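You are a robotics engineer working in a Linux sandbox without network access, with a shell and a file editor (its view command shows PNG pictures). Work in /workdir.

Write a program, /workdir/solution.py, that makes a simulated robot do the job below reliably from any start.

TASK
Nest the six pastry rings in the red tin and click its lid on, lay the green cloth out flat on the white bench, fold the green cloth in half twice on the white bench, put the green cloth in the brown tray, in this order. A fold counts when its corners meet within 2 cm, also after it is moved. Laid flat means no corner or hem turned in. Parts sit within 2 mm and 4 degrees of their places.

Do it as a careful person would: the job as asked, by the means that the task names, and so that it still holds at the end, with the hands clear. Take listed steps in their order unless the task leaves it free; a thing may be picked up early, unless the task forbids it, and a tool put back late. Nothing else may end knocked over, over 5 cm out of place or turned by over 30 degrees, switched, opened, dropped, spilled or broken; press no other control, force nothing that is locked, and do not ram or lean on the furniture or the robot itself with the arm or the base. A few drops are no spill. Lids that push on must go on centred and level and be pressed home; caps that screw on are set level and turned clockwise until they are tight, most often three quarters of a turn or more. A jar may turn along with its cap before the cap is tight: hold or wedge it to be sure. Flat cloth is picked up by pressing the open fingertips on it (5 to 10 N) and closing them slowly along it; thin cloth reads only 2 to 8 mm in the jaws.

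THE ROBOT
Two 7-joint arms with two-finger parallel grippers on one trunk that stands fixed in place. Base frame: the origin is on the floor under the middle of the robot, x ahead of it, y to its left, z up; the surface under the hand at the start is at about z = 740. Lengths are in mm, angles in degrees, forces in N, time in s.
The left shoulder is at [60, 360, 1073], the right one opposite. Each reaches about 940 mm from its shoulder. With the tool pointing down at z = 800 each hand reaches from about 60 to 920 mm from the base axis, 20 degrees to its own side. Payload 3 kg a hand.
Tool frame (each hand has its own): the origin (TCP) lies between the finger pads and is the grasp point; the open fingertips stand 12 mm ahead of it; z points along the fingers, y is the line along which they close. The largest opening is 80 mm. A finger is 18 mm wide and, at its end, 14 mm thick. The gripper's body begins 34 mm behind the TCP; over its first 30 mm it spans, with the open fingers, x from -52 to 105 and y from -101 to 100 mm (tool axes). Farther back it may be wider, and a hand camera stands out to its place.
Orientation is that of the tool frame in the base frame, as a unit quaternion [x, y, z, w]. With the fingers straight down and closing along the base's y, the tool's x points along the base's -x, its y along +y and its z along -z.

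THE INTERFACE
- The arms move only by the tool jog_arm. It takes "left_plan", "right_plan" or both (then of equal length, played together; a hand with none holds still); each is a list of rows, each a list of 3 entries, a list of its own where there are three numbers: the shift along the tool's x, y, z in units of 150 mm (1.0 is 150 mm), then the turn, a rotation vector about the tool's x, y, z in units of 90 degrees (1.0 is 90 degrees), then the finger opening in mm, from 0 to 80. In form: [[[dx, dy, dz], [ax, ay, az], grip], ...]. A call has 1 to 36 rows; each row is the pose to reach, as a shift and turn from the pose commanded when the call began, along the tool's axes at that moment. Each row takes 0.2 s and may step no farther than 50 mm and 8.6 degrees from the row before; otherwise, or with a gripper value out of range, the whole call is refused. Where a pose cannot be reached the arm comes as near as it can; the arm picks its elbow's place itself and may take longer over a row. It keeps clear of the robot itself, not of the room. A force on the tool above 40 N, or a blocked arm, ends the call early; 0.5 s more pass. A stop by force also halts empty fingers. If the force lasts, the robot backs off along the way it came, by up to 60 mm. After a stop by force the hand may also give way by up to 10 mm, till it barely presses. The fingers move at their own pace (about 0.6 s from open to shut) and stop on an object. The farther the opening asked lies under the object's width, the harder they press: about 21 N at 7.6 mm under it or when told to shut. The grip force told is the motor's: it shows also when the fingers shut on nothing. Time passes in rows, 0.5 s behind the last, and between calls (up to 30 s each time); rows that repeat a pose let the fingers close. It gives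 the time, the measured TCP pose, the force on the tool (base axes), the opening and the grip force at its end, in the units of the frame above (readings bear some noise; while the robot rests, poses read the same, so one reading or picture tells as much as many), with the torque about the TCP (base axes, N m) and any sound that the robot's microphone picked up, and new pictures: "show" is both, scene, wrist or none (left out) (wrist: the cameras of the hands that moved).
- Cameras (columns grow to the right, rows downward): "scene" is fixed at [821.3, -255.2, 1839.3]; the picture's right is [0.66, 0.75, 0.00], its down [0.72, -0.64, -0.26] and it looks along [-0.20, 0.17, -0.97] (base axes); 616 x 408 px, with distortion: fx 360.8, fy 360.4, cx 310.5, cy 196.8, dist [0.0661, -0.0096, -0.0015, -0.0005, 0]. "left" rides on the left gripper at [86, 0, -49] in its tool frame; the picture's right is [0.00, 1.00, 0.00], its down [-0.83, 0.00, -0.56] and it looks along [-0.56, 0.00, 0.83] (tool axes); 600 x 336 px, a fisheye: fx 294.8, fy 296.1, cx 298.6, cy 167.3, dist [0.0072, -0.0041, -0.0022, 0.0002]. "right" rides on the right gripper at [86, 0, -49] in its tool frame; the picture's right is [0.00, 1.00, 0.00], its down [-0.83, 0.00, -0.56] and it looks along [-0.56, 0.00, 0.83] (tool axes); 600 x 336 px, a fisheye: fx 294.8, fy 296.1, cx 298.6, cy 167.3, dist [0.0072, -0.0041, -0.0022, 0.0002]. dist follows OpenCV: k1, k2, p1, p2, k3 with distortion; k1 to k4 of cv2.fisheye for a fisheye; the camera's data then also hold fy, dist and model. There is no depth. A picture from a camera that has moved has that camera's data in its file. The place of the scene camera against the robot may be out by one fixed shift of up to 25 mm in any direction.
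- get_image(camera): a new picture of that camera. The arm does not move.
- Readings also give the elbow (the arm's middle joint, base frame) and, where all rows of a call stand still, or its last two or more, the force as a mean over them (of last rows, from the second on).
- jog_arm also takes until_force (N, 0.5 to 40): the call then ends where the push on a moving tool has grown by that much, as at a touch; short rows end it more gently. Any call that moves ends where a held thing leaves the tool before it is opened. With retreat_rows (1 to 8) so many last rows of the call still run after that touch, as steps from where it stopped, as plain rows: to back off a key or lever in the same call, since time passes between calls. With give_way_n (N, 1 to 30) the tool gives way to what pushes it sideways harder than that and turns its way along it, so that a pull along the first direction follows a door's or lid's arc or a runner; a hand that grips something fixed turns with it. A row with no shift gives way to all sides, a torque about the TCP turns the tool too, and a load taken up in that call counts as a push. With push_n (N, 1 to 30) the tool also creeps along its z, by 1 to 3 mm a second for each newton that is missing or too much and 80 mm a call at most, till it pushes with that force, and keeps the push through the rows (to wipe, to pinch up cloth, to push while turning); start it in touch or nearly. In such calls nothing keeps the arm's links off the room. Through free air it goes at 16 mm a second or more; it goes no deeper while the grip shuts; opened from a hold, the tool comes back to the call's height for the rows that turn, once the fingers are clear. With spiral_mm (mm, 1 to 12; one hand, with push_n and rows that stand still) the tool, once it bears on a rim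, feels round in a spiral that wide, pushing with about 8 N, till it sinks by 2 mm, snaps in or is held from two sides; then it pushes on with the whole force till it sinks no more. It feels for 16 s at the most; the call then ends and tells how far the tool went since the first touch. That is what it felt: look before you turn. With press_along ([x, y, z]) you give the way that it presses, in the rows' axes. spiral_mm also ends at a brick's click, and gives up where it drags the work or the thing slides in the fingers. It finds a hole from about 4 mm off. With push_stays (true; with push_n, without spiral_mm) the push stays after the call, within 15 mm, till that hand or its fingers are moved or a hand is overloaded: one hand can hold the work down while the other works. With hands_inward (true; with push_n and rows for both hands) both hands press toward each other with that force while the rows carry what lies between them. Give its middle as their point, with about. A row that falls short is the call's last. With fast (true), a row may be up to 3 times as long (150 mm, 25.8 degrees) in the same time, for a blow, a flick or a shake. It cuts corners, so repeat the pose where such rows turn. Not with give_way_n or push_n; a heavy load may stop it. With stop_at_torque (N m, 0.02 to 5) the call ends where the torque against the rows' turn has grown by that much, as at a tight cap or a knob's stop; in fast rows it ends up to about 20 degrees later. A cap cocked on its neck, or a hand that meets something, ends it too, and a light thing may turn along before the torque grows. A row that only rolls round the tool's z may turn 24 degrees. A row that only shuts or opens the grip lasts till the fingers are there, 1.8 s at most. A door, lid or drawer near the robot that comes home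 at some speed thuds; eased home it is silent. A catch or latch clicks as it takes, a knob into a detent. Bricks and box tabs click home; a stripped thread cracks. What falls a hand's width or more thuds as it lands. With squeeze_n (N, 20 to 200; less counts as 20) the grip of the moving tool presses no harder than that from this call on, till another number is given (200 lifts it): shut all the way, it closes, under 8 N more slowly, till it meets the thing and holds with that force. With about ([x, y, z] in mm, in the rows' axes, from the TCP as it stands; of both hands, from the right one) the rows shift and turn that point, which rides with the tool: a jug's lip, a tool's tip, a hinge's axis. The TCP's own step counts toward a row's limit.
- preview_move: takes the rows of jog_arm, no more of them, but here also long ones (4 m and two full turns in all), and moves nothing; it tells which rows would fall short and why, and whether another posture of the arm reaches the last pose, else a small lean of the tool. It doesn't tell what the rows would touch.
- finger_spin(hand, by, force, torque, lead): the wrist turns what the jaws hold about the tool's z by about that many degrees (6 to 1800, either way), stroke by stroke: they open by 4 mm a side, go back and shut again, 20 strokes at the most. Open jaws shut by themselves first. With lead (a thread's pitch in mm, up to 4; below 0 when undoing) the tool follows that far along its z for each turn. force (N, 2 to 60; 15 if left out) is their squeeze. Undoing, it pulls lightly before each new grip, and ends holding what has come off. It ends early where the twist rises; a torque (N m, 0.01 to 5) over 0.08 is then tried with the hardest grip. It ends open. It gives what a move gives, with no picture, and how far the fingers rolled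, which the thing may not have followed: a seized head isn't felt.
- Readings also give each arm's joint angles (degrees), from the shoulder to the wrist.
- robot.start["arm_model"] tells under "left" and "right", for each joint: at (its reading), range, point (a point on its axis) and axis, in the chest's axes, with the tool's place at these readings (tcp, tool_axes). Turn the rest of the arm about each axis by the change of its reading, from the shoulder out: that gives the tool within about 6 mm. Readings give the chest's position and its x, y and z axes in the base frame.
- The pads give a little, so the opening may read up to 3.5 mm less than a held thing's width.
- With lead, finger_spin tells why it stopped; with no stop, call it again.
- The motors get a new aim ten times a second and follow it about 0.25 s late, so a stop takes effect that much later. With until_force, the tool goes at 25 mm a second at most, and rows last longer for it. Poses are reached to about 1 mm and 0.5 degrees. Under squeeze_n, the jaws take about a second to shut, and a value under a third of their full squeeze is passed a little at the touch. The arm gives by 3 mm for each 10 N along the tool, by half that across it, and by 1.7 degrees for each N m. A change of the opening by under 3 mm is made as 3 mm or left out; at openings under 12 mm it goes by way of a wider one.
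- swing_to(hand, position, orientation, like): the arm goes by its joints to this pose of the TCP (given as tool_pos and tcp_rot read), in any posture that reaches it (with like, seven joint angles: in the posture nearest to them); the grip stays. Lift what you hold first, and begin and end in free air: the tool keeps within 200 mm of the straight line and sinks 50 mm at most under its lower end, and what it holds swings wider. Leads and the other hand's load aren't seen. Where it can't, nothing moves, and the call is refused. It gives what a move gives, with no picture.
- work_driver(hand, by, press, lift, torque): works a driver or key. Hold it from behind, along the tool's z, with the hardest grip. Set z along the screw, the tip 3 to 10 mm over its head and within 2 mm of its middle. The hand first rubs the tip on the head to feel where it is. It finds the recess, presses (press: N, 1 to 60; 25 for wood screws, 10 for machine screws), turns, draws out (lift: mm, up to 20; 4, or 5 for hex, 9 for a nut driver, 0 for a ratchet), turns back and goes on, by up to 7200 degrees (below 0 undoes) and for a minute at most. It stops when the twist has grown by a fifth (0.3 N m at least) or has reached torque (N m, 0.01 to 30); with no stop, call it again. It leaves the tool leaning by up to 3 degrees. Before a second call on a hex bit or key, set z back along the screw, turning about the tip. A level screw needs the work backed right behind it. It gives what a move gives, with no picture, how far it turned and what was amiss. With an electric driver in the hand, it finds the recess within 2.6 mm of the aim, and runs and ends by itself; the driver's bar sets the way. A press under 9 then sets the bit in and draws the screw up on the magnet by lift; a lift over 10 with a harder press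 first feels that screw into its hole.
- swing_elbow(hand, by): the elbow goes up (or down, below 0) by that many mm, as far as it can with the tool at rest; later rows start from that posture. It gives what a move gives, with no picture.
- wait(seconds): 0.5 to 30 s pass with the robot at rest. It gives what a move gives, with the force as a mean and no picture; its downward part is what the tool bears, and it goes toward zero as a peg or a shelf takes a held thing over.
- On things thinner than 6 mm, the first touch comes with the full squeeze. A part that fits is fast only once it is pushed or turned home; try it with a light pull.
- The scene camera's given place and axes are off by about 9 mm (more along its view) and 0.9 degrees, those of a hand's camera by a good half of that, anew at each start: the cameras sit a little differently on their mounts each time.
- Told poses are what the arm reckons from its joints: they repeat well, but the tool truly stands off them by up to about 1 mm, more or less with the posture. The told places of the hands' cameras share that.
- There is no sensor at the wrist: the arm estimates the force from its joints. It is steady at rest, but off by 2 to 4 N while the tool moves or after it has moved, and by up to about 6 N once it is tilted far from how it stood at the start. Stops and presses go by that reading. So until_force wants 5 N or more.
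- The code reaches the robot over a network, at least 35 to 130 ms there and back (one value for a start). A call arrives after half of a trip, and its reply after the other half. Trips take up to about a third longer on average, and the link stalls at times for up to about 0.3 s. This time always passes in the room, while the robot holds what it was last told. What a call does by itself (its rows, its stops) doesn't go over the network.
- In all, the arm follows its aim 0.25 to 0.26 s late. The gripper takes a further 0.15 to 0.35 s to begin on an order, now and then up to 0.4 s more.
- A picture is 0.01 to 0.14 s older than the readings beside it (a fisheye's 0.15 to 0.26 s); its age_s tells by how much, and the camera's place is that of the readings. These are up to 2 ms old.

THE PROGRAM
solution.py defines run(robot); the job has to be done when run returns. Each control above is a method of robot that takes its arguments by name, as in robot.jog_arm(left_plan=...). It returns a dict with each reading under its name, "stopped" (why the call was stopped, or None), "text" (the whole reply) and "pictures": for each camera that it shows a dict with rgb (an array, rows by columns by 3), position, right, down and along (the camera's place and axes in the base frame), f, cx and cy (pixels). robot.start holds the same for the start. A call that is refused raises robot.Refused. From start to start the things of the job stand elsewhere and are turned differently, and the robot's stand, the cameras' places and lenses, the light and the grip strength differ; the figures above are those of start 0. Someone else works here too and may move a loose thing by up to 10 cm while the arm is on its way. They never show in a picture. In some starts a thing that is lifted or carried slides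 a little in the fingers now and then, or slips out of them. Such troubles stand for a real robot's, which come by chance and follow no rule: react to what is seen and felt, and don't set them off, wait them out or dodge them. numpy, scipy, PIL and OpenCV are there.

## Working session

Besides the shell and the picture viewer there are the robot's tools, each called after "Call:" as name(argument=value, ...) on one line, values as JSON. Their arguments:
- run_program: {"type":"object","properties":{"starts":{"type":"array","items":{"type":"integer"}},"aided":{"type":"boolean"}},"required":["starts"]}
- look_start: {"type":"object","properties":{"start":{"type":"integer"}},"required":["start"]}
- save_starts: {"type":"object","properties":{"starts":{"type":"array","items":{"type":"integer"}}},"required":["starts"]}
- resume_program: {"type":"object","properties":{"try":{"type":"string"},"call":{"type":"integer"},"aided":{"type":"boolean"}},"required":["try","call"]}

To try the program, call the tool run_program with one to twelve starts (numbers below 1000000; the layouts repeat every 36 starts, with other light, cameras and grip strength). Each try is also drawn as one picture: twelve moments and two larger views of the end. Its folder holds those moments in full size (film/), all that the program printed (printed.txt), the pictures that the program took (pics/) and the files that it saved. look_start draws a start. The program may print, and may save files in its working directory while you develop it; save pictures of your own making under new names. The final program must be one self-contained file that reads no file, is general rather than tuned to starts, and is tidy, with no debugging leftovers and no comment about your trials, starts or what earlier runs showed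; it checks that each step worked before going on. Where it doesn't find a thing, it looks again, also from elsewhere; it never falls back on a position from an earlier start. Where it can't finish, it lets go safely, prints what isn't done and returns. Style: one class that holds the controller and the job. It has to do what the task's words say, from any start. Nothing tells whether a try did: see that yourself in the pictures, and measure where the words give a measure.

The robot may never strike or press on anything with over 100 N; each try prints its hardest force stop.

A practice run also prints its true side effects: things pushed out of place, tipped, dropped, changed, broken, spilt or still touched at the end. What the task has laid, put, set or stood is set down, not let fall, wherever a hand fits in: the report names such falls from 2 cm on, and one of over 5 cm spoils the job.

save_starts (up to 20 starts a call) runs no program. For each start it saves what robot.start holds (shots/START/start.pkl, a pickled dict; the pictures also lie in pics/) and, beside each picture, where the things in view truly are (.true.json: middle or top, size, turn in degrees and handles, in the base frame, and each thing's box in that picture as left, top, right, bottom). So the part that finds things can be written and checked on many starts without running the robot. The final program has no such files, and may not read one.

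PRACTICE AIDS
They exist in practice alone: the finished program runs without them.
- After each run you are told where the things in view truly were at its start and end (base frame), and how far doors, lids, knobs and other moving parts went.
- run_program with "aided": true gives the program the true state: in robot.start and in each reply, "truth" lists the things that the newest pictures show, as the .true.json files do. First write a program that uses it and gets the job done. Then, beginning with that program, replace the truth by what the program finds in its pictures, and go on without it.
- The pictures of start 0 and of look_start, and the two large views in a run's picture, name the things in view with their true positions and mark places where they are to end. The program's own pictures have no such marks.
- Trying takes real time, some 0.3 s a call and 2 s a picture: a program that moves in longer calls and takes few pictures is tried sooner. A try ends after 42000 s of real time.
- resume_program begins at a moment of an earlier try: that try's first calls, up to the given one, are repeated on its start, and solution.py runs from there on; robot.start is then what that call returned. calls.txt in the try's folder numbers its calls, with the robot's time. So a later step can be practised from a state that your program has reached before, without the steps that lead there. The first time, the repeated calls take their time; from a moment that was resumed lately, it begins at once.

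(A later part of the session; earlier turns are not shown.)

```bash
cd /workdir && ls && wc -l src/*.py && cat src/10_head.py && cat src/80_job.py src/90_run.py && cat build.sh
```

```text
__pycache__
build.sh
bv.py
cv.py
dev
dump.py
fl.py
fr.py
fv.py
gv.py
hv.py
iv.py
kv.py
mb.py
mc.py
mm.py
mont.py
mv.py
mz.py
mz2.py
pics
pk.py
rc.py
runs
shots
sl.py
solution.py
sq.py
src
start0
sv.py
tl.sh
view
   483 src/10_head.py
   383 src/20_cloth_vision.py
   194 src/30_control.py
   458 src/40_rings.py
    91 src/50_room.py
   404 src/60_cloth.py
   208 src/70_fold.py
    30 src/80_job.py
     4 src/90_run.py
  2255 total
"""Nest the pastry rings, close the tin, then spread, fold and stow the cloth.

Lengths are in mm and angles in degrees, in the robot's base frame.  A pose is
[x, y, z, yaw, tilt, roll]: all angles zero is the tool pointing down with its
camera on the robot's side, and a positive tilt raises the camera's side.
"""
from collections import namedtuple
from contextlib import suppress
from itertools import combinations, cycle
from types import SimpleNamespace

import cv2
import numpy as np
from scipy.ndimage import gaussian_filter1d, minimum_filter1d
from scipy.optimize import least_squares
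from scipy.spatial.transform import Rotation

LEFT, RIGHT = "left", "right"
HANDS = (LEFT, RIGHT)
SIDE = {LEFT: 1, RIGHT: -1}
OTHER = {LEFT: RIGHT, RIGHT: LEFT}
DOWN = np.diag([-1.0, 1.0, -1.0])
UP = np.array([0.0, 0.0, 1.0])
REST = {hand: np.array([400.0, SIDE[hand] * 470.0, 1060.0, 0.0, 0.0, 0.0]) for hand in HANDS}

BENCH_Z = 740.0
TIP = 12.0                  # fingertips ahead of the TCP
FINGER = 14.0               # the thickness of a fingertip
CAMERA = np.array([86.0, 0.0, -49.0])       # a hand's camera, in its tool frame
TILTS = (0, 10, 19, 27)     # a leaning hand reaches farther
TIN_FLOOR = 3.0
LID_SEAT = 10.0             # the closed lid's lower edge above the bench
KNOB_TOP = 49.0
KNOB = 22.0
PATIENCE = 3000.0           # s, after which no new attempt at the cloth is begun
DEEPEST = 555.0             # how far beyond the bench's near edge a hand stays clear of the wall
SAFE_Z = 880.0              # a hand at this height clears all that lies on the bench

LENGTH, BREADTH = 490.0, 350.0      # of the cloth
DIAGONAL = float(np.hypot(LENGTH, BREADTH))
PRESS_Z = BENCH_Z + TIP     # the TCP when the fingertips touch the bench
CORNER_GRIPS = ((34.0, 46.0), (42.0, 60.0), (56.0, 76.0))   # distances from a corner's tip, and openings
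CORNER_DEPTH, CORNER_OPENING = CORNER_GRIPS[0]
RUN_UP = 95.0               # how far the hands go while the end of a hanging cloth lands
LEAST_GAP = 1.3             # between fingers that hold cloth
RIDGE, RIDGE_OPENING = 52.5, 74.0   # a ridge for a fold is pinched up so far from the hem, with this opening
CURL = 4.5                  # what the cloth's curl below the fingers adds when it is ironed open
CREEPS = ((0, -3), (-2, 3, 11, -5))     # for each fold, how far onward of its aim each layer ends, lowest first
MEETING = 20.0              # how far apart the corners of a fold may lie
CLOSE = 150.0               # the camera's height for a close look at a corner
HEM_Y = 128.0               # where the open end of the halved cloth is to lie
# For each fold, how far short of their end and how high the hands go to hang one half up, and to lay it down.
HANGS = (((175, 246), (165, 150)), ((125, 70), (40, 150), (100, 92)))
LANDINGS = (((108, 118), (48, 58), (14, 24), (0, 14)), ((85, 62), (42, 44), (6, 24), (0, 20)))
SCOOP_PIN = (28.0, 30.0)    # where the folded cloth is pinned, from its far side and from its right side
TRAY = (320.0, 250.0)
TRAY_FLOOR_Z, TRAY_RIM_Z = BENCH_Z + 4, BENCH_Z + 30

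CELL = 2.0                  # maps of the bench: rows along x, columns along y
MAP_ORIGIN = np.array([150.0, -760.0])
MAP_SHAPE = (460, 720)

# Hue range and least saturation of each colour, after white balance.
COLOURS = {
    "teal": (168, 205, 0.25), "pink": (322, 352, 0.22), "orange": (11, 29, 0.42),
    "yellow": (33, 58, 0.30), "green": (90, 142, 0.17), "purple": (238, 300, 0.17),
    "red": (349, 372, 0.26), "brown": (0, 34, 0.19), "cloth": (115, 182, 0.14),
}
# Colour, radius and height of the round things; for the tin, of its red band.
ROUND = {
    "teal": ("teal", 11.4, 30.0), "pink": ("pink", 14.8, 30.0),
    "orange": ("orange", 18.3, 30.0), "yellow": ("yellow", 21.8, 30.0),
    "green": ("green", 25.3, 30.0), "purple": ("purple", 28.8, 30.0),
    "lid": ("red", 36.4, 28.4), "tin": ("red", 36.1, 10.3),
}
RINGS = ("teal", "pink", "orange", "yellow", "green", "purple")

# Both hands at once: their middle, the heading of the line from the right hand to the left,
# their distance, how far each is turned toward the other, and how far both lean about the line.
Pair = namedtuple("Pair", "x y z line span left_toe right_toe pitch", defaults=(90.0, 90.0, 0.0))


class Failed(Exception):
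    """A step of the job could not be done."""


# ---------------------------------------------------------------- geometry

def unit(v):
    v = np.asarray(v, float)
    return v / np.maximum(np.linalg.norm(v, axis=-1, keepdims=True), 1e-9)


def heading(v):
    return float(np.degrees(np.arctan2(v[1], v[0])))


def direction(angle):
    return np.array([np.cos(np.radians(angle)), np.sin(np.radians(angle))])


def across(v):
    """The plane vector v turned a quarter turn to the left."""
    return np.array([-v[1], v[0]])


def wrap(angle, period=360.0):
    return (angle + period / 2) % period - period / 2


def pose_at(xy, z, yaw=0.0, tilt=0.0, roll=0.0):
    return np.array([xy[0], xy[1], z, yaw, tilt, roll], float)


def raised(pose, z):
    return np.r_[pose[:2], z, pose[3:]]


def shifted(pose, by):
    return pose + np.r_[by, np.zeros(6 - len(by))]


def tool_axes(pose):
    """The tool's axes in the base frame, as columns."""
    (sa, sb, sc), (ca, cb, cc) = np.sin(np.radians(pose[3:])), np.cos(np.radians(pose[3:]))
    return np.array([[ca * cb, ca * sb * sc - sa * cc, ca * sb * cc + sa * sc],
                     [sa * cb, sa * sb * sc + ca * cc, sa * sb * cc - ca * sc],
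                     [-sb, cb * sc, cb * cc]]) @ DOWN


def turned(pose, pivot, angle):
    """A pose leaned by an angle about a level axis through its TCP."""
    turn = Rotation.from_rotvec(np.r_[pivot, 0.0] * angle, degrees=True).as_matrix()
    yaw, tilt, roll = Rotation.from_matrix(turn @ tool_axes(pose) @ DOWN).as_euler("ZYX", degrees=True)
    return np.r_[pose[:3], pose[3] + wrap(yaw - pose[3]), tilt, roll]


def underside(pose):
    """The height of the lowest corner of the gripper's body."""
    body = np.array([[x, y, -34.0] for x in (-52, 105) for y in (-100, 100)])
    return pose[2] + (body @ tool_axes(pose)[2]).min()


# ---------------------------------------------------------------- pictures

def lens_angle(shot, theta):
    k, t2 = shot.dist, theta * theta
    return theta * (1 + t2 * (k[0] + t2 * (k[1] + t2 * (k[2] + t2 * k[3]))))


def project(shot, points):
    """Pixels at which a hand camera sees points."""
    local = (np.asarray(points, float) - shot.eye) @ shot.axes.T
    radial = np.maximum(np.hypot(local[..., 0], local[..., 1]), 1e-9)
    scale = lens_angle(shot, np.minimum(np.arctan2(radial, local[..., 2]), 1.6)) / radial
    return local[..., :2] * scale[..., None] * shot.focal + shot.centre


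def unproject(shot, pixels, z):
    """Where the rays through pixels meet the level z."""
    plane = (np.asarray(pixels, float) - shot.centre) / shot.focal
    seen = np.maximum(np.linalg.norm(plane, axis=-1), 1e-9)
    theta = seen
    for _ in range(4):
        theta = theta + seen - lens_angle(shot, theta)
    rays = np.concatenate([plane * (np.sin(theta) / seen)[..., None],
                           np.cos(theta)[..., None]], axis=-1) @ shot.axes
    return shot.eye + rays * ((z - shot.eye[2]) / np.minimum(rays[..., 2:], -1e-3))


def sample(image, pixels, outside=0.0):
    """An image's values at pixels, interpolated."""
    flat = np.asarray(pixels, np.float32).reshape(-1, 2)
    rows = np.resize(flat, (-(-len(flat) // 512), 512, 2))
    values = cv2.remap(image, rows, None, cv2.INTER_LINEAR,
                       borderMode=cv2.BORDER_CONSTANT, borderValue=outside)
    return values.ravel()[:len(flat)].reshape(np.shape(pixels)[:-1])


def blurred(image, sigma):
    return cv2.GaussianBlur(image, (0, 0), sigma)


def correct_mount(shot, offset):
    """Applies a calibration: the mount's shift and turn, and how far blur moves an edge."""
    shot.eye = shot.told_eye + offset[:3] @ shot.told_axes
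    shot.axes = Rotation.from_rotvec(offset[3:6], degrees=True).as_matrix() @ shot.told_axes
    shot.fringe = offset[6]


def bench_tint(rgb):
    """The colour cast of a picture that shows mostly bench."""
    pixels = rgb[20:240:4, 60:-60:4].reshape(-1, 3).astype(np.float32) + 1
    pixels = pixels[pixels.mean(axis=1) > np.percentile(pixels.mean(axis=1), 55)]
    return np.median(pixels / pixels.mean(axis=1, keepdims=True), axis=0)


def make_shot(picture, hand, pose, gap, tint, offset):
    """A hand camera's picture, white-balanced, with its geometry and blind spots."""
    rgb = blurred(picture["rgb"].astype(np.float32), 0.7) / tint
    hsv = cv2.cvtColor((rgb / 255).astype(np.float32), cv2.COLOR_RGB2HSV)
    light = (picture["rgb"] / (255 * tint)).astype(np.float32) ** 2.2
    shot = SimpleNamespace(
        purity=blurred(np.ptp(light, axis=2), 0.7) * 400,
        hand=hand, pose=pose, hue=hsv[..., 0], saturation=hsv[..., 1],
        chroma=np.ptp(rgb, axis=2).astype(np.float32), grey=rgb.mean(axis=2).astype(np.float32),
        told_eye=np.array(picture["position"], float),
        told_axes=np.array([picture["right"], picture["down"], picture["along"]], float),
        focal=np.array([picture["f"], picture["fy"]]), dist=picture["dist"],
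        centre=np.array([picture["cx"], picture["cy"]]), masks={}, lookups={})
    correct_mount(shot, offset)
    blind = np.zeros(shot.hue.shape, np.uint8)
    for side in (-1, 1):
        finger = np.array([[x, side * (gap / 2 + y), z] for x in (-11, 11)
                           for y, z in ((0, 13), (15, 13), (0, -14), (20, -6), (42, -34))])
        hull = cv2.convexHull(project(shot, pose[:3] + finger @ tool_axes(pose).T).astype(np.int32))
        cv2.fillConvexPoly(blind, hull, 1)
    blind = cv2.dilate(blind, np.ones((3, 3), np.uint8), iterations=5 if offset.any() else 16)
    rows, columns = np.indices(blind.shape)
    blind[np.hypot(columns - shot.centre[0], rows - shot.centre[1]) > 305] = 1
    shot.visible = (1 - blind).astype(np.float32)
    return shot


def colour_mask(shot, colour):
    if colour not in shot.masks:
        low, high, saturation = COLOURS[colour]
        if colour in RINGS and shot.eye[2] > BENCH_Z + 200:     # from afar, thin walls look paler
            saturation *= 0.6
        mask = ((shot.hue - low) % 360 < high - low) & (shot.saturation > saturation)
        shot.masks[colour] = (mask & (shot.chroma > 5)).astype(np.float32)
    return shot.masks[colour]


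def to_cells(xy):
    """Map pixels (column, row) of places on the bench."""
    return ((np.asarray(xy)[..., :2] - MAP_ORIGIN) / CELL)[..., ::-1]


def to_bench(cells):
    return np.asarray(cells, float)[..., ::-1] * CELL + MAP_ORIGIN


def map_of(shot, image, z=BENCH_Z + 2):
    """An image of a shot, laid out on the bench's map."""
    if z not in shot.lookups:
        xy = to_bench(np.indices(MAP_SHAPE)[::-1].transpose(1, 2, 0))
        shot.lookups[z] = project(shot, np.dstack([xy, np.full(MAP_SHAPE, z)])).astype(np.float32)
    return cv2.remap(image, shot.lookups[z], None, cv2.INTER_LINEAR)


def disc(size):
    return cv2.getStructuringElement(cv2.MORPH_ELLIPSE, (size, size))


# ---------------------------------------------------------------- round things

def label(name):
    return name + " ring" if name in RINGS else name


def width(name):
    """How wide a thing is where it is held."""
    return KNOB if name == "lid" else 2 * ROUND[name][1]


def hold_height(name):
    """The TCP above the foot of a held thing."""
    return 47.0 if name == "lid" else 32.0


def close_views(grasp):
    """Poses above a grasp, to either side, from which the camera sees the thing's wall well."""
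    axes = tool_axes(grasp)
    behind = np.linalg.norm((axes @ CAMERA)[:2])
    aside = np.sqrt(max(0.0, (84 + 1.2 * grasp[4]) ** 2 - behind ** 2))
    return [shifted(grasp, side * axes[:, 1] + 48 * UP) for side in {-aside, aside}]


def sight(shot, point):
    """The level direction in which a camera sees a point."""
    return unit((point - shot.eye) * [1, 1, 0])


def cross_bearings(shots, readings, point=None):
    """A vector, and the error along the line of sight that its readings in several shots share."""
    sights = [sight(shot, readings[0] if point is None else point) for shot in shots]
    terms = np.vstack([np.c_[np.eye(3), along] for along in sights])
    solution = np.linalg.lstsq(terms, np.ravel(readings), rcond=None)[0]
    return np.r_[solution[:2], readings[0][2]], solution[3]


def outline(shot, name, foot, axis=UP):
    """Points on a round thing's silhouette, from its foot, and their normals in the picture."""
    _, radius, height = ROUND[name]
    first = unit(np.cross(axis, [0.3, 1.0, 0.7]))
    angles = np.linspace(0, 2 * np.pi, 64, endpoint=False)[:, None]
    radial = np.cos(angles) * first + np.sin(angles) * np.cross(axis, first)
    view = shot.eye - foot
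    along = view @ axis
    facing = radial @ view > radius
    on_foot = facing if along > 0 else ~facing
    on_top = ~facing if along > height else facing
    if 0 < along <= height:
        on_foot = on_top = facing
    if name == "tin":
        on_top = np.zeros_like(facing)
    nested = name in RINGS and abs(foot[2] - BENCH_Z - TIN_FLOOR) < 1e-6
    if nested:                              # the tin hides the lower part of the wall
        on_foot = np.zeros_like(facing)
    points = [radial[on_foot] * radius, radial[on_top] * radius + axis * height]
    tangents = [np.cross(axis, radial[on_foot]), np.cross(axis, radial[on_top])]
    level = view - along * axis
    if np.linalg.norm(level) > radius + 1:
        cosine = radius / np.linalg.norm(level)
        steps = np.arange(17.5 if nested else 2.5, height - 1, 3.0)[:, None]
        for side in (-1, 1):
            edge = cosine * unit(level) + side * np.sqrt(1 - cosine ** 2) * np.cross(axis, unit(level))
            points.append(edge * radius + steps * axis)
            tangents.append(np.tile(axis, (len(steps), 1)))
    points, tangents = np.vstack(points), np.vstack(tangents)
    pixels = project(shot, foot + points)
    normals = unit(project(shot, foot + points + 0.2 * tangents) - pixels)[:, ::-1] * [1, -1]
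    outward = pixels - project(shot, foot + axis * height / 2)
    return points, normals * np.sign((normals * outward).sum(axis=1))[:, None]


def find_edges(shot, name, foot, axis=UP, reach=4.0):
    """Pairs a thing's silhouette with the edges of its colour in the picture."""
    points, normals = outline(shot, name, foot, axis)
    if len(points) < 8:
        return SimpleNamespace(points=points[:0], normals=normals[:0], pixels=normals[:0], seen=0)
    pixels = project(shot, foot + points)
    steps = np.arange(-reach - 3, reach + 3.1, 0.5)
    lines = pixels[:, None] + steps[:, None] * normals[:, None]
    seen = sample(shot.visible, lines[:, [len(steps) // 2 - 6, len(steps) // 2 + 6]]).min(axis=1) > 0.9
    total = np.cumsum(sample(colour_mask(shot, ROUND[name][0]), lines), axis=1)
    drop = (2 * total[:, 4:-4] - total[:, :-8] - total[:, 8:]) / 4
    best = np.argmax(drop - 0.02 * np.abs(steps[4:-4]), axis=1)
    rows = np.arange(len(points))
    chroma = sample(shot.purity, lines)
    window = np.clip(best[:, None] + np.arange(-1, 9), 0, len(steps) - 2)
    fall = np.maximum(chroma[rows[:, None], window] - chroma[rows[:, None], window + 1], 0) ** 2
    shift = ((steps[window] + 0.25) * fall).sum(axis=1) / np.maximum(fall.sum(axis=1), 1e-6)
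    found = pixels + shift[:, None] * normals
    good = seen & (drop[rows, best] > 0.5) & (fall.sum(axis=1) > 0.02) & (sample(shot.visible, found) > 0.9)
    return SimpleNamespace(points=points[good], normals=normals[good], pixels=found[good],
                           seen=int(seen.sum()))


def edge_errors(shot, edges, foot, turn=None):
    points = edges.points if turn is None else edges.points @ turn.T
    return ((project(shot, foot + points) - edges.pixels) * edges.normals).sum(axis=1) + shot.fringe


def fit_round(shot, name, foot, shifts=np.eye(3)[:2], axis=UP, hinges=(), reaches=(6, 3, 2)):
    """Fits a round thing's silhouette; it may shift along `shifts` and turn about `hinges`."""
    foot, count = np.array(foot, float), len(shifts)
    hinges = np.reshape(hinges, (-1, 3))
    # The last unknown swells the silhouette: light and shade move a colour's edge a little.
    stiffness = np.r_[np.full(count + len(hinges), 0.03), 4.0 if count == 3 or name == "tin" else 0.8]

    def turn(x):
        return Rotation.from_rotvec(x[count:-1] @ hinges, degrees=True).as_matrix()

    def errors(x):
        return np.r_[edge_errors(shot, edges, foot + x[:count] @ shifts, turn(x)) + x[-1], stiffness * x]

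    for reach in reaches:
        edges = find_edges(shot, name, foot, axis, reach)
        if len(edges.points) < 10:
            return SimpleNamespace(foot=foot, axis=axis, match=0.0, count=0)
        result = least_squares(errors, np.zeros(len(stiffness)), loss="soft_l1", f_scale=0.4, max_nfev=15)
        foot, axis = foot + result.x[:count] @ shifts, turn(result.x) @ axis
    pixel = np.linalg.norm(foot - shot.eye) / shot.focal[0]
    close = int((np.abs(result.fun[:len(edges.points)]) < max(1.1, 0.55 / pixel)).sum())
    match = close / max(edges.seen, 24) if abs(result.x[-1]) < 1.3 + 0.7 / pixel else 0.0
    return SimpleNamespace(foot=foot, axis=axis, match=match, count=close)


def detect_round(shot, name, z=BENCH_Z):
    """Fits of an upright round thing at the patches of its colour, the best first."""
    colour, radius, height = ROUND[name]
    mask = colour_mask(shot, colour)
    patches = cv2.dilate((mask * shot.visible).astype(np.uint8), np.ones((3, 3), np.uint8))
    _, _, stats, centres = cv2.connectedComponentsWithStats(patches)
    span = np.linspace(-1, 1, 21) * (radius + 15)
    grid = np.stack(np.meshgrid(span, span, [0.0]), axis=-1).reshape(-1, 3)
    fits = []
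    for index in 1 + np.argsort(-stats[1:, cv2.CC_STAT_AREA])[:5]:
        guess = np.r_[unproject(shot, centres[index], z + height / 2)[:2], z]
        if stats[index, cv2.CC_STAT_AREA] < 30 or np.linalg.norm(guess - shot.eye) > 850:
            continue
        points, normals = outline(shot, name, guess)
        if len(points) < 8:
            continue
        pixels = project(shot, guess + grid[:, None] + points[::2])
        margin = max(1.2, 0.6 * (span[1] - span[0]) * shot.focal[0] / np.linalg.norm(guess - shot.eye))
        score = (sample(mask, pixels - margin * normals[::2])
                 * (1 - sample(mask, pixels + margin * normals[::2], 1.0))).sum(axis=1)
        fit = fit_round(shot, name, guess + grid[np.argmax(score)], reaches=(3 * margin + 2, 3, 2))
        if name == "tin" and sample(mask, project(shot, fit.foot + 20 * UP)) > 0.5:
            continue
        if fit.match > 0.45:
            fits.append(fit)
    return sorted(fits, key=lambda fit: -fit.match)


def best_supported(fits):
    """Of fits from several pictures, the one that most agree with; None if there are none."""
    return max(fits, default=None, key=lambda fit: fit.match + sum(
        other.match * other.count for other in fits if np.linalg.norm(other.foot - fit.foot) < 20))


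def centroid(polygon):
    moments = cv2.moments(polygon)
    return np.array([moments["m10"], moments["m01"]]) / max(moments["m00"], 1e-6)


def cover(shot, name, patch, axis, z):
    """How well a ring with this axis, and its middle at this height, can cover a convex patch of a picture."""
    def silhouette(middle):
        foot = middle - axis * ROUND[name][2] / 2
        return cv2.convexHull(project(shot, foot + outline(shot, name, foot, axis)[0]).astype(np.float32))

    middle = unproject(shot, 2 * centroid(patch) - centroid(silhouette(unproject(shot, centroid(patch), z))), z)
    shape = silhouette(middle)
    common = cv2.intersectConvexConvex(patch, shape)[0]
    return SimpleNamespace(middle=middle, axis=axis,
                           match=common / (cv2.contourArea(patch) + cv2.contourArea(shape) - common))


def detect_lying(shot, name, tin):
    """The best fit of a ring that lies on its side, on the bench or in the tin at this place; or None."""
    colour, radius, height = ROUND[name]
    mask = cv2.morphologyEx((colour_mask(shot, colour) * shot.visible).astype(np.uint8), cv2.MORPH_CLOSE, disc(7))
    fits = []
    for contour in cv2.findContours(mask, cv2.RETR_EXTERNAL, cv2.CHAIN_APPROX_SIMPLE)[0]:
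        patch = cv2.convexHull(contour).astype(np.float32)
        middle = unproject(shot, centroid(patch), BENCH_Z + radius)
        if cv2.contourArea(patch) > 150 and np.linalg.norm(middle - shot.eye) < 600:
            floor = BENCH_Z + (TIN_FLOOR + 1.5) * (np.linalg.norm((middle - tin)[:2]) < 30)
            fit = max((cover(shot, name, patch, np.r_[direction(angle), 0.0], floor + radius)
                       for angle in range(0, 180, 4)), key=lambda fit: fit.match)
            if fit.match > max(0.88, cover(shot, name, patch, UP, floor + height / 2).match + 0.07):
                fits.append(fit)
    return max(fits, key=lambda fit: fit.match, default=None)


def hide_round(shot, name, foot, axis):
    """Marks what a round thing covers in a picture as not visible."""
    hull = cv2.convexHull(project(shot, foot + outline(shot, name, foot, axis)[0]).astype(np.int32))
    cv2.fillConvexPoly(shot.visible, hull, 0.0)
    cv2.polylines(shot.visible, [hull], True, 0.0, 5)


def adjust_mounts(shots, places, offsets):
    """Refines the cameras' mounts and the things' places together, from many views."""
    names, hands = list(places), sorted({shot.hand for shot in shots})
    prior = np.tile([0.1] * 3 + [1.0] * 4, len(hands))
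    x = np.r_[np.ravel([offsets[hand] for hand in hands]), np.ravel([places[n][:2] for n in names])]

    def unpack(x):
        mounts = dict(zip(hands, x[:len(prior)].reshape(-1, 7)))
        for shot in shots:
            correct_mount(shot, mounts[shot.hand])
        return mounts, {n: np.r_[xy, BENCH_Z] for n, xy in zip(names, x[len(prior):].reshape(-1, 2))}

    def errors(x):
        feet = unpack(x)[1]
        return np.concatenate([edge_errors(shot, edges, feet[name]) for shot, name, edges in pairs]
                              + [prior * x[:len(prior)], 0.01 * (x - first)])

    for slack in (25, 6):
        feet, pairs, first = unpack(x)[1], [], x.copy()
        for shot in shots:
            for name in names:
                fit = fit_round(shot, name, feet[name], reaches=(12, 4, 2))
                if fit.match > 0.6 and name != "tin" and np.linalg.norm(fit.foot - feet[name]) < slack:
                    pairs.append((shot, name, find_edges(shot, name, fit.foot, reach=2)))
        result = least_squares(errors, x, loss="soft_l1", f_scale=0.5, max_nfev=30, x_scale="jac")
        x = result.x
    return unpack(x)

    # ------------------------------------------------------------ the job

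    def let_go(self):
        """Sets down whatever the hands hold."""
        for hand in HANDS:
            self.put_aside(hand)
        if self.work is not None:
            self.put_down()

    def do(self):
        """Does the job, puts the tray and the tin back, and prints what is not done."""
        steps = (("nesting the rings and closing the tin", self.fill_tin),
                 ("making room for the cloth", self.make_room),
                 ("folding the cloth and putting it in the tray", self.cloth_to_tray),
                 ("putting the tray back", lambda: self.slide_tray(*self.tray_home)),
                 ("putting the tin back", lambda: self.slide_tin(self.tin_home)))
        for name, step in steps:
            try:
                step()
            except Failed as failure:
                print(f"Not done: {name}, because {failure}.")
                with suppress(Failed):
                    self.let_go()
                if self.tray_home is None:
                    print("Not done: folding the cloth and putting it in the tray.")
                    break
        for hand in HANDS:
            with suppress(Failed):
                self.park(hand)


def run(robot):
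    Job(robot).do()
#!/bin/bash
cd /workdir
if [ -n "$1" ]; then cat src/[1-8]*.py dev/dev.py "$@" > solution.py; else cat src/*.py > solution.py; fi
python3 -m py_compile solution.py && date
```

```bash
cd /workdir && cat src/70_fold.py
```

```text
    # ------------------------------------------------------------ folding and stowing the cloth

    def hem_poses(self, fold, tips, forward, inside=22.0, height=0.0):
        """Poses that close square to a hem, so far on from its corners and so far inside them.

        They lean as the reach calls for, and high above the bench they keep the wrists apart.
        """
        def best(hand):
            xy = tips[hand] + forward * fold.onward + inside * inward(fold.line, hand, 90)
            poses = [turned(pose_at(xy, PRESS_Z + height, fold.line - 90 - SIDE[hand] * 90, tilt), direction(180),
                            SIDE[hand] * np.clip(height / 5 - 16, 0, 15)) for tilt in (-8, 0, 8, 16, -16, 24, 30)]
            return max(poses, key=lambda pose: min(6, self.slack(hand, pose), self.slack(hand, shifted(pose, 30 * fold.onward))))

        return {hand: best(hand) for hand in HANDS}

    def plan_fold(self, points, number):
        """The corners that are taken for a fold, and those onto which they go; None if out of reach.

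        The first fold goes to the left, and its hem is drawn nearer as the cloth is lifted.
        The second fold goes toward the robot.
        """
        line, way = (90.0, -1) if number else (180.0, 1)
        taken, base = (side_corners(points, line, side) for side in (way, -way))
        onward = unit(sum(base[hand] - taken[hand] for hand in HANDS))
        hem_y = HEM_Y - 0.5 * max(0, (taken[RIGHT][0] + base[RIGHT][0]) / 2 - 785)
        fold = SimpleNamespace(
            number=number, line=line + wrap(heading(way * onward) + 90 - line), way=way, onward=onward,
            points=points, taken=taken, base=base, drawn=0 if number else max(0, base[RIGHT][1] - hem_y))
        stations = self.hem_poses(fold, taken, RIDGE), self.hem_poses(fold, base, -fold.drawn - 95)
        return fold if all(self.is_free(pose[:2]) and self.slack(hand, pose) > 3
                           for poses in stations for hand, pose in poses.items()) else None

    def can_fold(self, points):
        """Whether both folds of the flat cloth are within reach."""
        fold = self.plan_fold(points, 0)
        if fold is None:
            return False
        depths = (fold.base[RIGHT] - points) @ fold.onward
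        return self.plan_fold(points + np.outer(depths / 2 - fold.drawn, fold.onward) + [10, 0], 1) is not None

    def inspect(self, points, side, expected=None):
        """Looks closely at the cloth's near (1) or far (-1) left corner; gives stacks of tips that it may well have."""
        tip = side_corners(points, 90.0, side)[LEFT]
        yaw, corners = wrap(fit_rectangle(points).axis, 90) - 90 + 45 * side, []
        expected = np.array([[*tip, BENCH_Z]]) if expected is None else expected
        self.park(RIGHT)
        self.grip[LEFT] = 80.0
        for turn, slope in ((80, 0.55), (180, 0.35), (-80, 0.55)):
            pose = pose_at(tip + slope * CLOSE * direction(yaw + turn), BENCH_Z + CLOSE, yaw, 27)
            pose = self.lean(LEFT, shifted(pose, -tool_axes(pose) @ CAMERA))
            with suppress(Failed):
                corners.append(corner_near(self.look_from(LEFT, pose, pose[2]), tip, direction(yaw), 35, extent=112))
        if len(corners) < 2:
            raise Failed("a corner of the cloth is not where it should be")
        moved = drift(corners[0], expected)
        return likely_stacks(corners, expected + moved * (np.linalg.norm(moved) > 25))

    def follow(self, fold, shots, stacks):
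        """The stacks of tips that are to be taken, shifted to where pictures show them."""
        shifts = {}
        for hand, shot in shots.items():
            with suppress(Failed):
                way = inward(fold.line, hand, 90 - 45 * fold.way)
                shifts[hand] = drift(corner_near(shot, apex(stacks[hand][:, :2], way), way, 25), stacks[hand])
        if not shifts:
            raise Failed("the corners of the cloth are not where they should be")
        return {hand: stacks[hand] + shifts.get(hand, sum(shifts.values())) for hand in HANDS}

    def dragged(self, fold, base):
        """The tips at the cloth's lying end, shifted to where lifting the other end has dragged them."""
        points, cut = self.cloth_outline([self.shoot(hand) for hand in HANDS])
        if points is None or np.sum(~cut) < 100:
            raise Failed("the cloth does not lie as it should")
        shifts = slid(np.array([base[hand][0, :2] for hand in HANDS]), fold.points, points[~cut], fold.onward)
        return {hand: base[hand] + np.r_[shift, 0.0] for hand, shift in zip(HANDS, shifts)}

    def fold_over(self, fold, taken, base):
        """Pinches up a ridge along one hem, turns that half over like a page, and irons the hem open.

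        It is given the stacks of tips for each hand, and gives those that should result.  The first fold's
        upper layer is set a little toward the robot, as it will take the shorter way round the second fold.
        """
        def poses(short, height, inside=-1):
            """The hands' poses, as far apart as they are, when the hem would come so far short of its goal."""
            goals = {hand: base[hand].mean(axis=0)[:2] for hand in HANDS}
            shift = np.mean([goals[hand] - starts[hand] for hand in watching], axis=0) + aside
            places = {hand: held[hand] + shift for hand in HANDS}
            places = {hand: xy + ((goals[hand] - xy) @ fold.onward - flaps[hand]) * fold.onward for hand, xy in places.items()}
            return self.hem_poses(fold, places, -short, inside, height)

        def carry(steps, drawn=0.0):
            stations = [poses(short + drawn, height) for short, height in steps]
            return any(self.move({hand: [station[hand] for station in path] for hand in HANDS}, speed=80, dwell=3)
                       for path in (stations, stations[-1:]))

        number = fold.number
        watching, aside = HANDS[:2 - number], (0 if number else 5.5) * direction(fold.line)
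        shots = self.hover(self.hem_poses(fold, fold.taken, RIDGE), fold.points, RIDGE_OPENING)
        taken = self.follow(fold, shots, taken)
        tips = {hand: apex(taken[hand][:, :2], inward(fold.line, hand, 90 - 45 * fold.way)) for hand in HANDS}
        self.pinch(self.hem_poses(fold, tips, RIDGE), dict.fromkeys(HANDS, fold.onward))
        held = {hand: self.pose(hand)[:2] for hand in HANDS}
        starts = {hand: taken[hand].mean(axis=0)[:2] for hand in HANDS}
        flaps = {hand: (held[hand] - starts[hand]) @ fold.onward + CURL for hand in HANDS}
        self.check_hold(HANDS, carry(HANGS[number], fold.drawn) or number > 0)
        if not number:
            base = self.dragged(fold, base)
        carry(LANDINGS[number][:-1])
        self.check_hold(HANDS, carry(LANDINGS[number][-1:]))
        self.fingers(HANDS, 15, 30, 40, 40)
        self.lift_hands(HANDS, 50)
        for behind in (50, 5):
            self.iron(poses(behind, 0, 4), fold.onward)
        self.move({hand: [self.lean(hand, shifted(self.pose(hand), [0, SIDE[hand] * 110, 60]))] for hand in HANDS})
        self.cloth = sum(base.values()).mean(axis=0)[:2] / 2 - (BREADTH if number else LENGTH) / 4 * fold.onward
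        return {hand: stacked(base[hand], taken[hand], fold.onward, aside, CREEPS[number]) for hand in watching}

    def halve(self, points, number, near, far):
        """Makes the first or the second fold, given the stacks of tips on the cloth's left; gives those to expect."""
        fold = self.plan_fold(points, number)
        if fold is None:
            raise Failed("the cloth is out of reach")
        taken, base = ({hand: np.array([[*tips[hand], BENCH_Z + 4 + 4 * number]]) for hand in HANDS}
                       for tips in (fold.taken, fold.base))
        if number:
            return self.fold_over(fold, {**taken, LEFT: far}, {**base, LEFT: near})
        return self.fold_over(fold, taken, {LEFT: near, RIGHT: far})

    def fold_twice(self, points):
        """Folds the flat cloth twice; gives its outline, unless the corners do not seem to meet.

        The less time is left for another attempt, the less sure of that it has to be.
        """
        stacks = [self.inspect(points, side) for side in (1, -1)]
        for number in (0, 1):
            expected = self.halve(points, number, *(stack.mean(axis=0) for stack in stacks))
            points = self.see_cloth()
            stacks = [self.inspect(points, SIDE[hand], tips) for hand, tips in expected.items()]
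            chance = lies_folded(points, number + 1) * min(np.mean(breadth_of(stack) < MEETING) for stack in stacks)
            if chance < np.interp(PATIENCE - self.state["clock"], (200, 600, 2000), (0, 0.4, 0.7)):
                raise Failed("the corners of the cloth do not meet")
        if chance < 0.4:
            print("Not done well: the corners of the folded cloth seem to lie over 2 cm apart.")
        return points

    def fold_cloth(self):
        """Spreads the cloth and folds it twice, anew if a fold turns out badly; gives its outline."""
        for afresh in cycle((False, False, True)):
            points = self.spread(afresh)
            with suppress(Failed):
                return self.fold_twice(points)
            self.put_down()

    def scoop(self, tip, line):
        """With the right hand, pins the folded cloth near its closed corner and pushes the far crease up against the pin."""
        back, opening = direction(line + 90), 46.0

        def over(tip):
            return pose_at(tip + (SCOOP_PIN[0] - opening / 2) * back + SCOOP_PIN[1] * direction(line), PRESS_Z, line)

        self.grip[RIGHT] = opening
        shot = self.look_from(RIGHT, self.lean(RIGHT, raised(over(tip), 840)))
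        tip = corner_near(shot, tip, inward(line, RIGHT, 135), 30, BENCH_Z + 8).tip
        self.touch_down({RIGHT: turned(over(tip), across(back), -4)})
        self.rub({RIGHT: 0.0}, {RIGHT: back}, -12)
        self.check_hold([RIGHT], not self.state["stopped"])

    def draw_in(self, points):
        """Takes the folded cloth at its closed corner, where all layers hang together, and draws it over the tray's rim."""
        self.scoop(*far_right_corner(points))
        start = self.pose(RIGHT)[:2]
        end = self.tray.middle + closed_corner(self.tray.axis)
        for steps in (((0.03, 70), (0.4, 70)), ((0.7, 66), (0.9, 40), (1.0, 15))):
            path = [self.lean(RIGHT, pose_at(start + share * (end - start), PRESS_Z + height, self.tray.axis))
                    for share, height in steps]
            self.check_hold([RIGHT], self.go(RIGHT, *path, speed=70))
        self.cloth = self.tray.middle

    def free_right_hand(self):
        self.fingers([RIGHT], 14, 26, 26)
        self.go(RIGHT, shifted(self.pose(RIGHT), np.r_[10 * direction(self.tray.axis - 90), 8]), speed=40)
        self.lift_hands([RIGHT])

    def stow(self, points):
        """Sets the tray corner to corner with the folded cloth and draws that into it."""
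        for _ in range(5):
            middle, line = fit_rectangle(points).middle, far_right_corner(points)[1]
            if max(depth_in(self.tray.corners, xy) for xy in points) < 0:
                self.slide_tray(middle + 3.4 * closed_corner(line), line)
                points = self.see_cloth()
            with suppress(Failed):
                self.draw_in(points)
            self.free_right_hand()
            points = self.see_cloth(330, TRAY_FLOOR_Z + 5)
            if not measures(fit_rectangle(points, snap=0), LENGTH / 2 - 9, BREADTH / 2, 30):
                break
            if min(depth_in(self.tray.corners, xy) for xy in points) > 3:
                return
        raise Failed("the cloth does not come to lie neatly in the tray")

    def cloth_to_tray(self):
        """Folds the cloth and puts it in the tray; begins again if it comes undone on the way."""
        for _ in range(2):
            with suppress(Failed):
                return self.stow(self.fold_cloth())
            self.slide_tray(*self.tray_home)
        return self.stow(self.fold_cloth())
```

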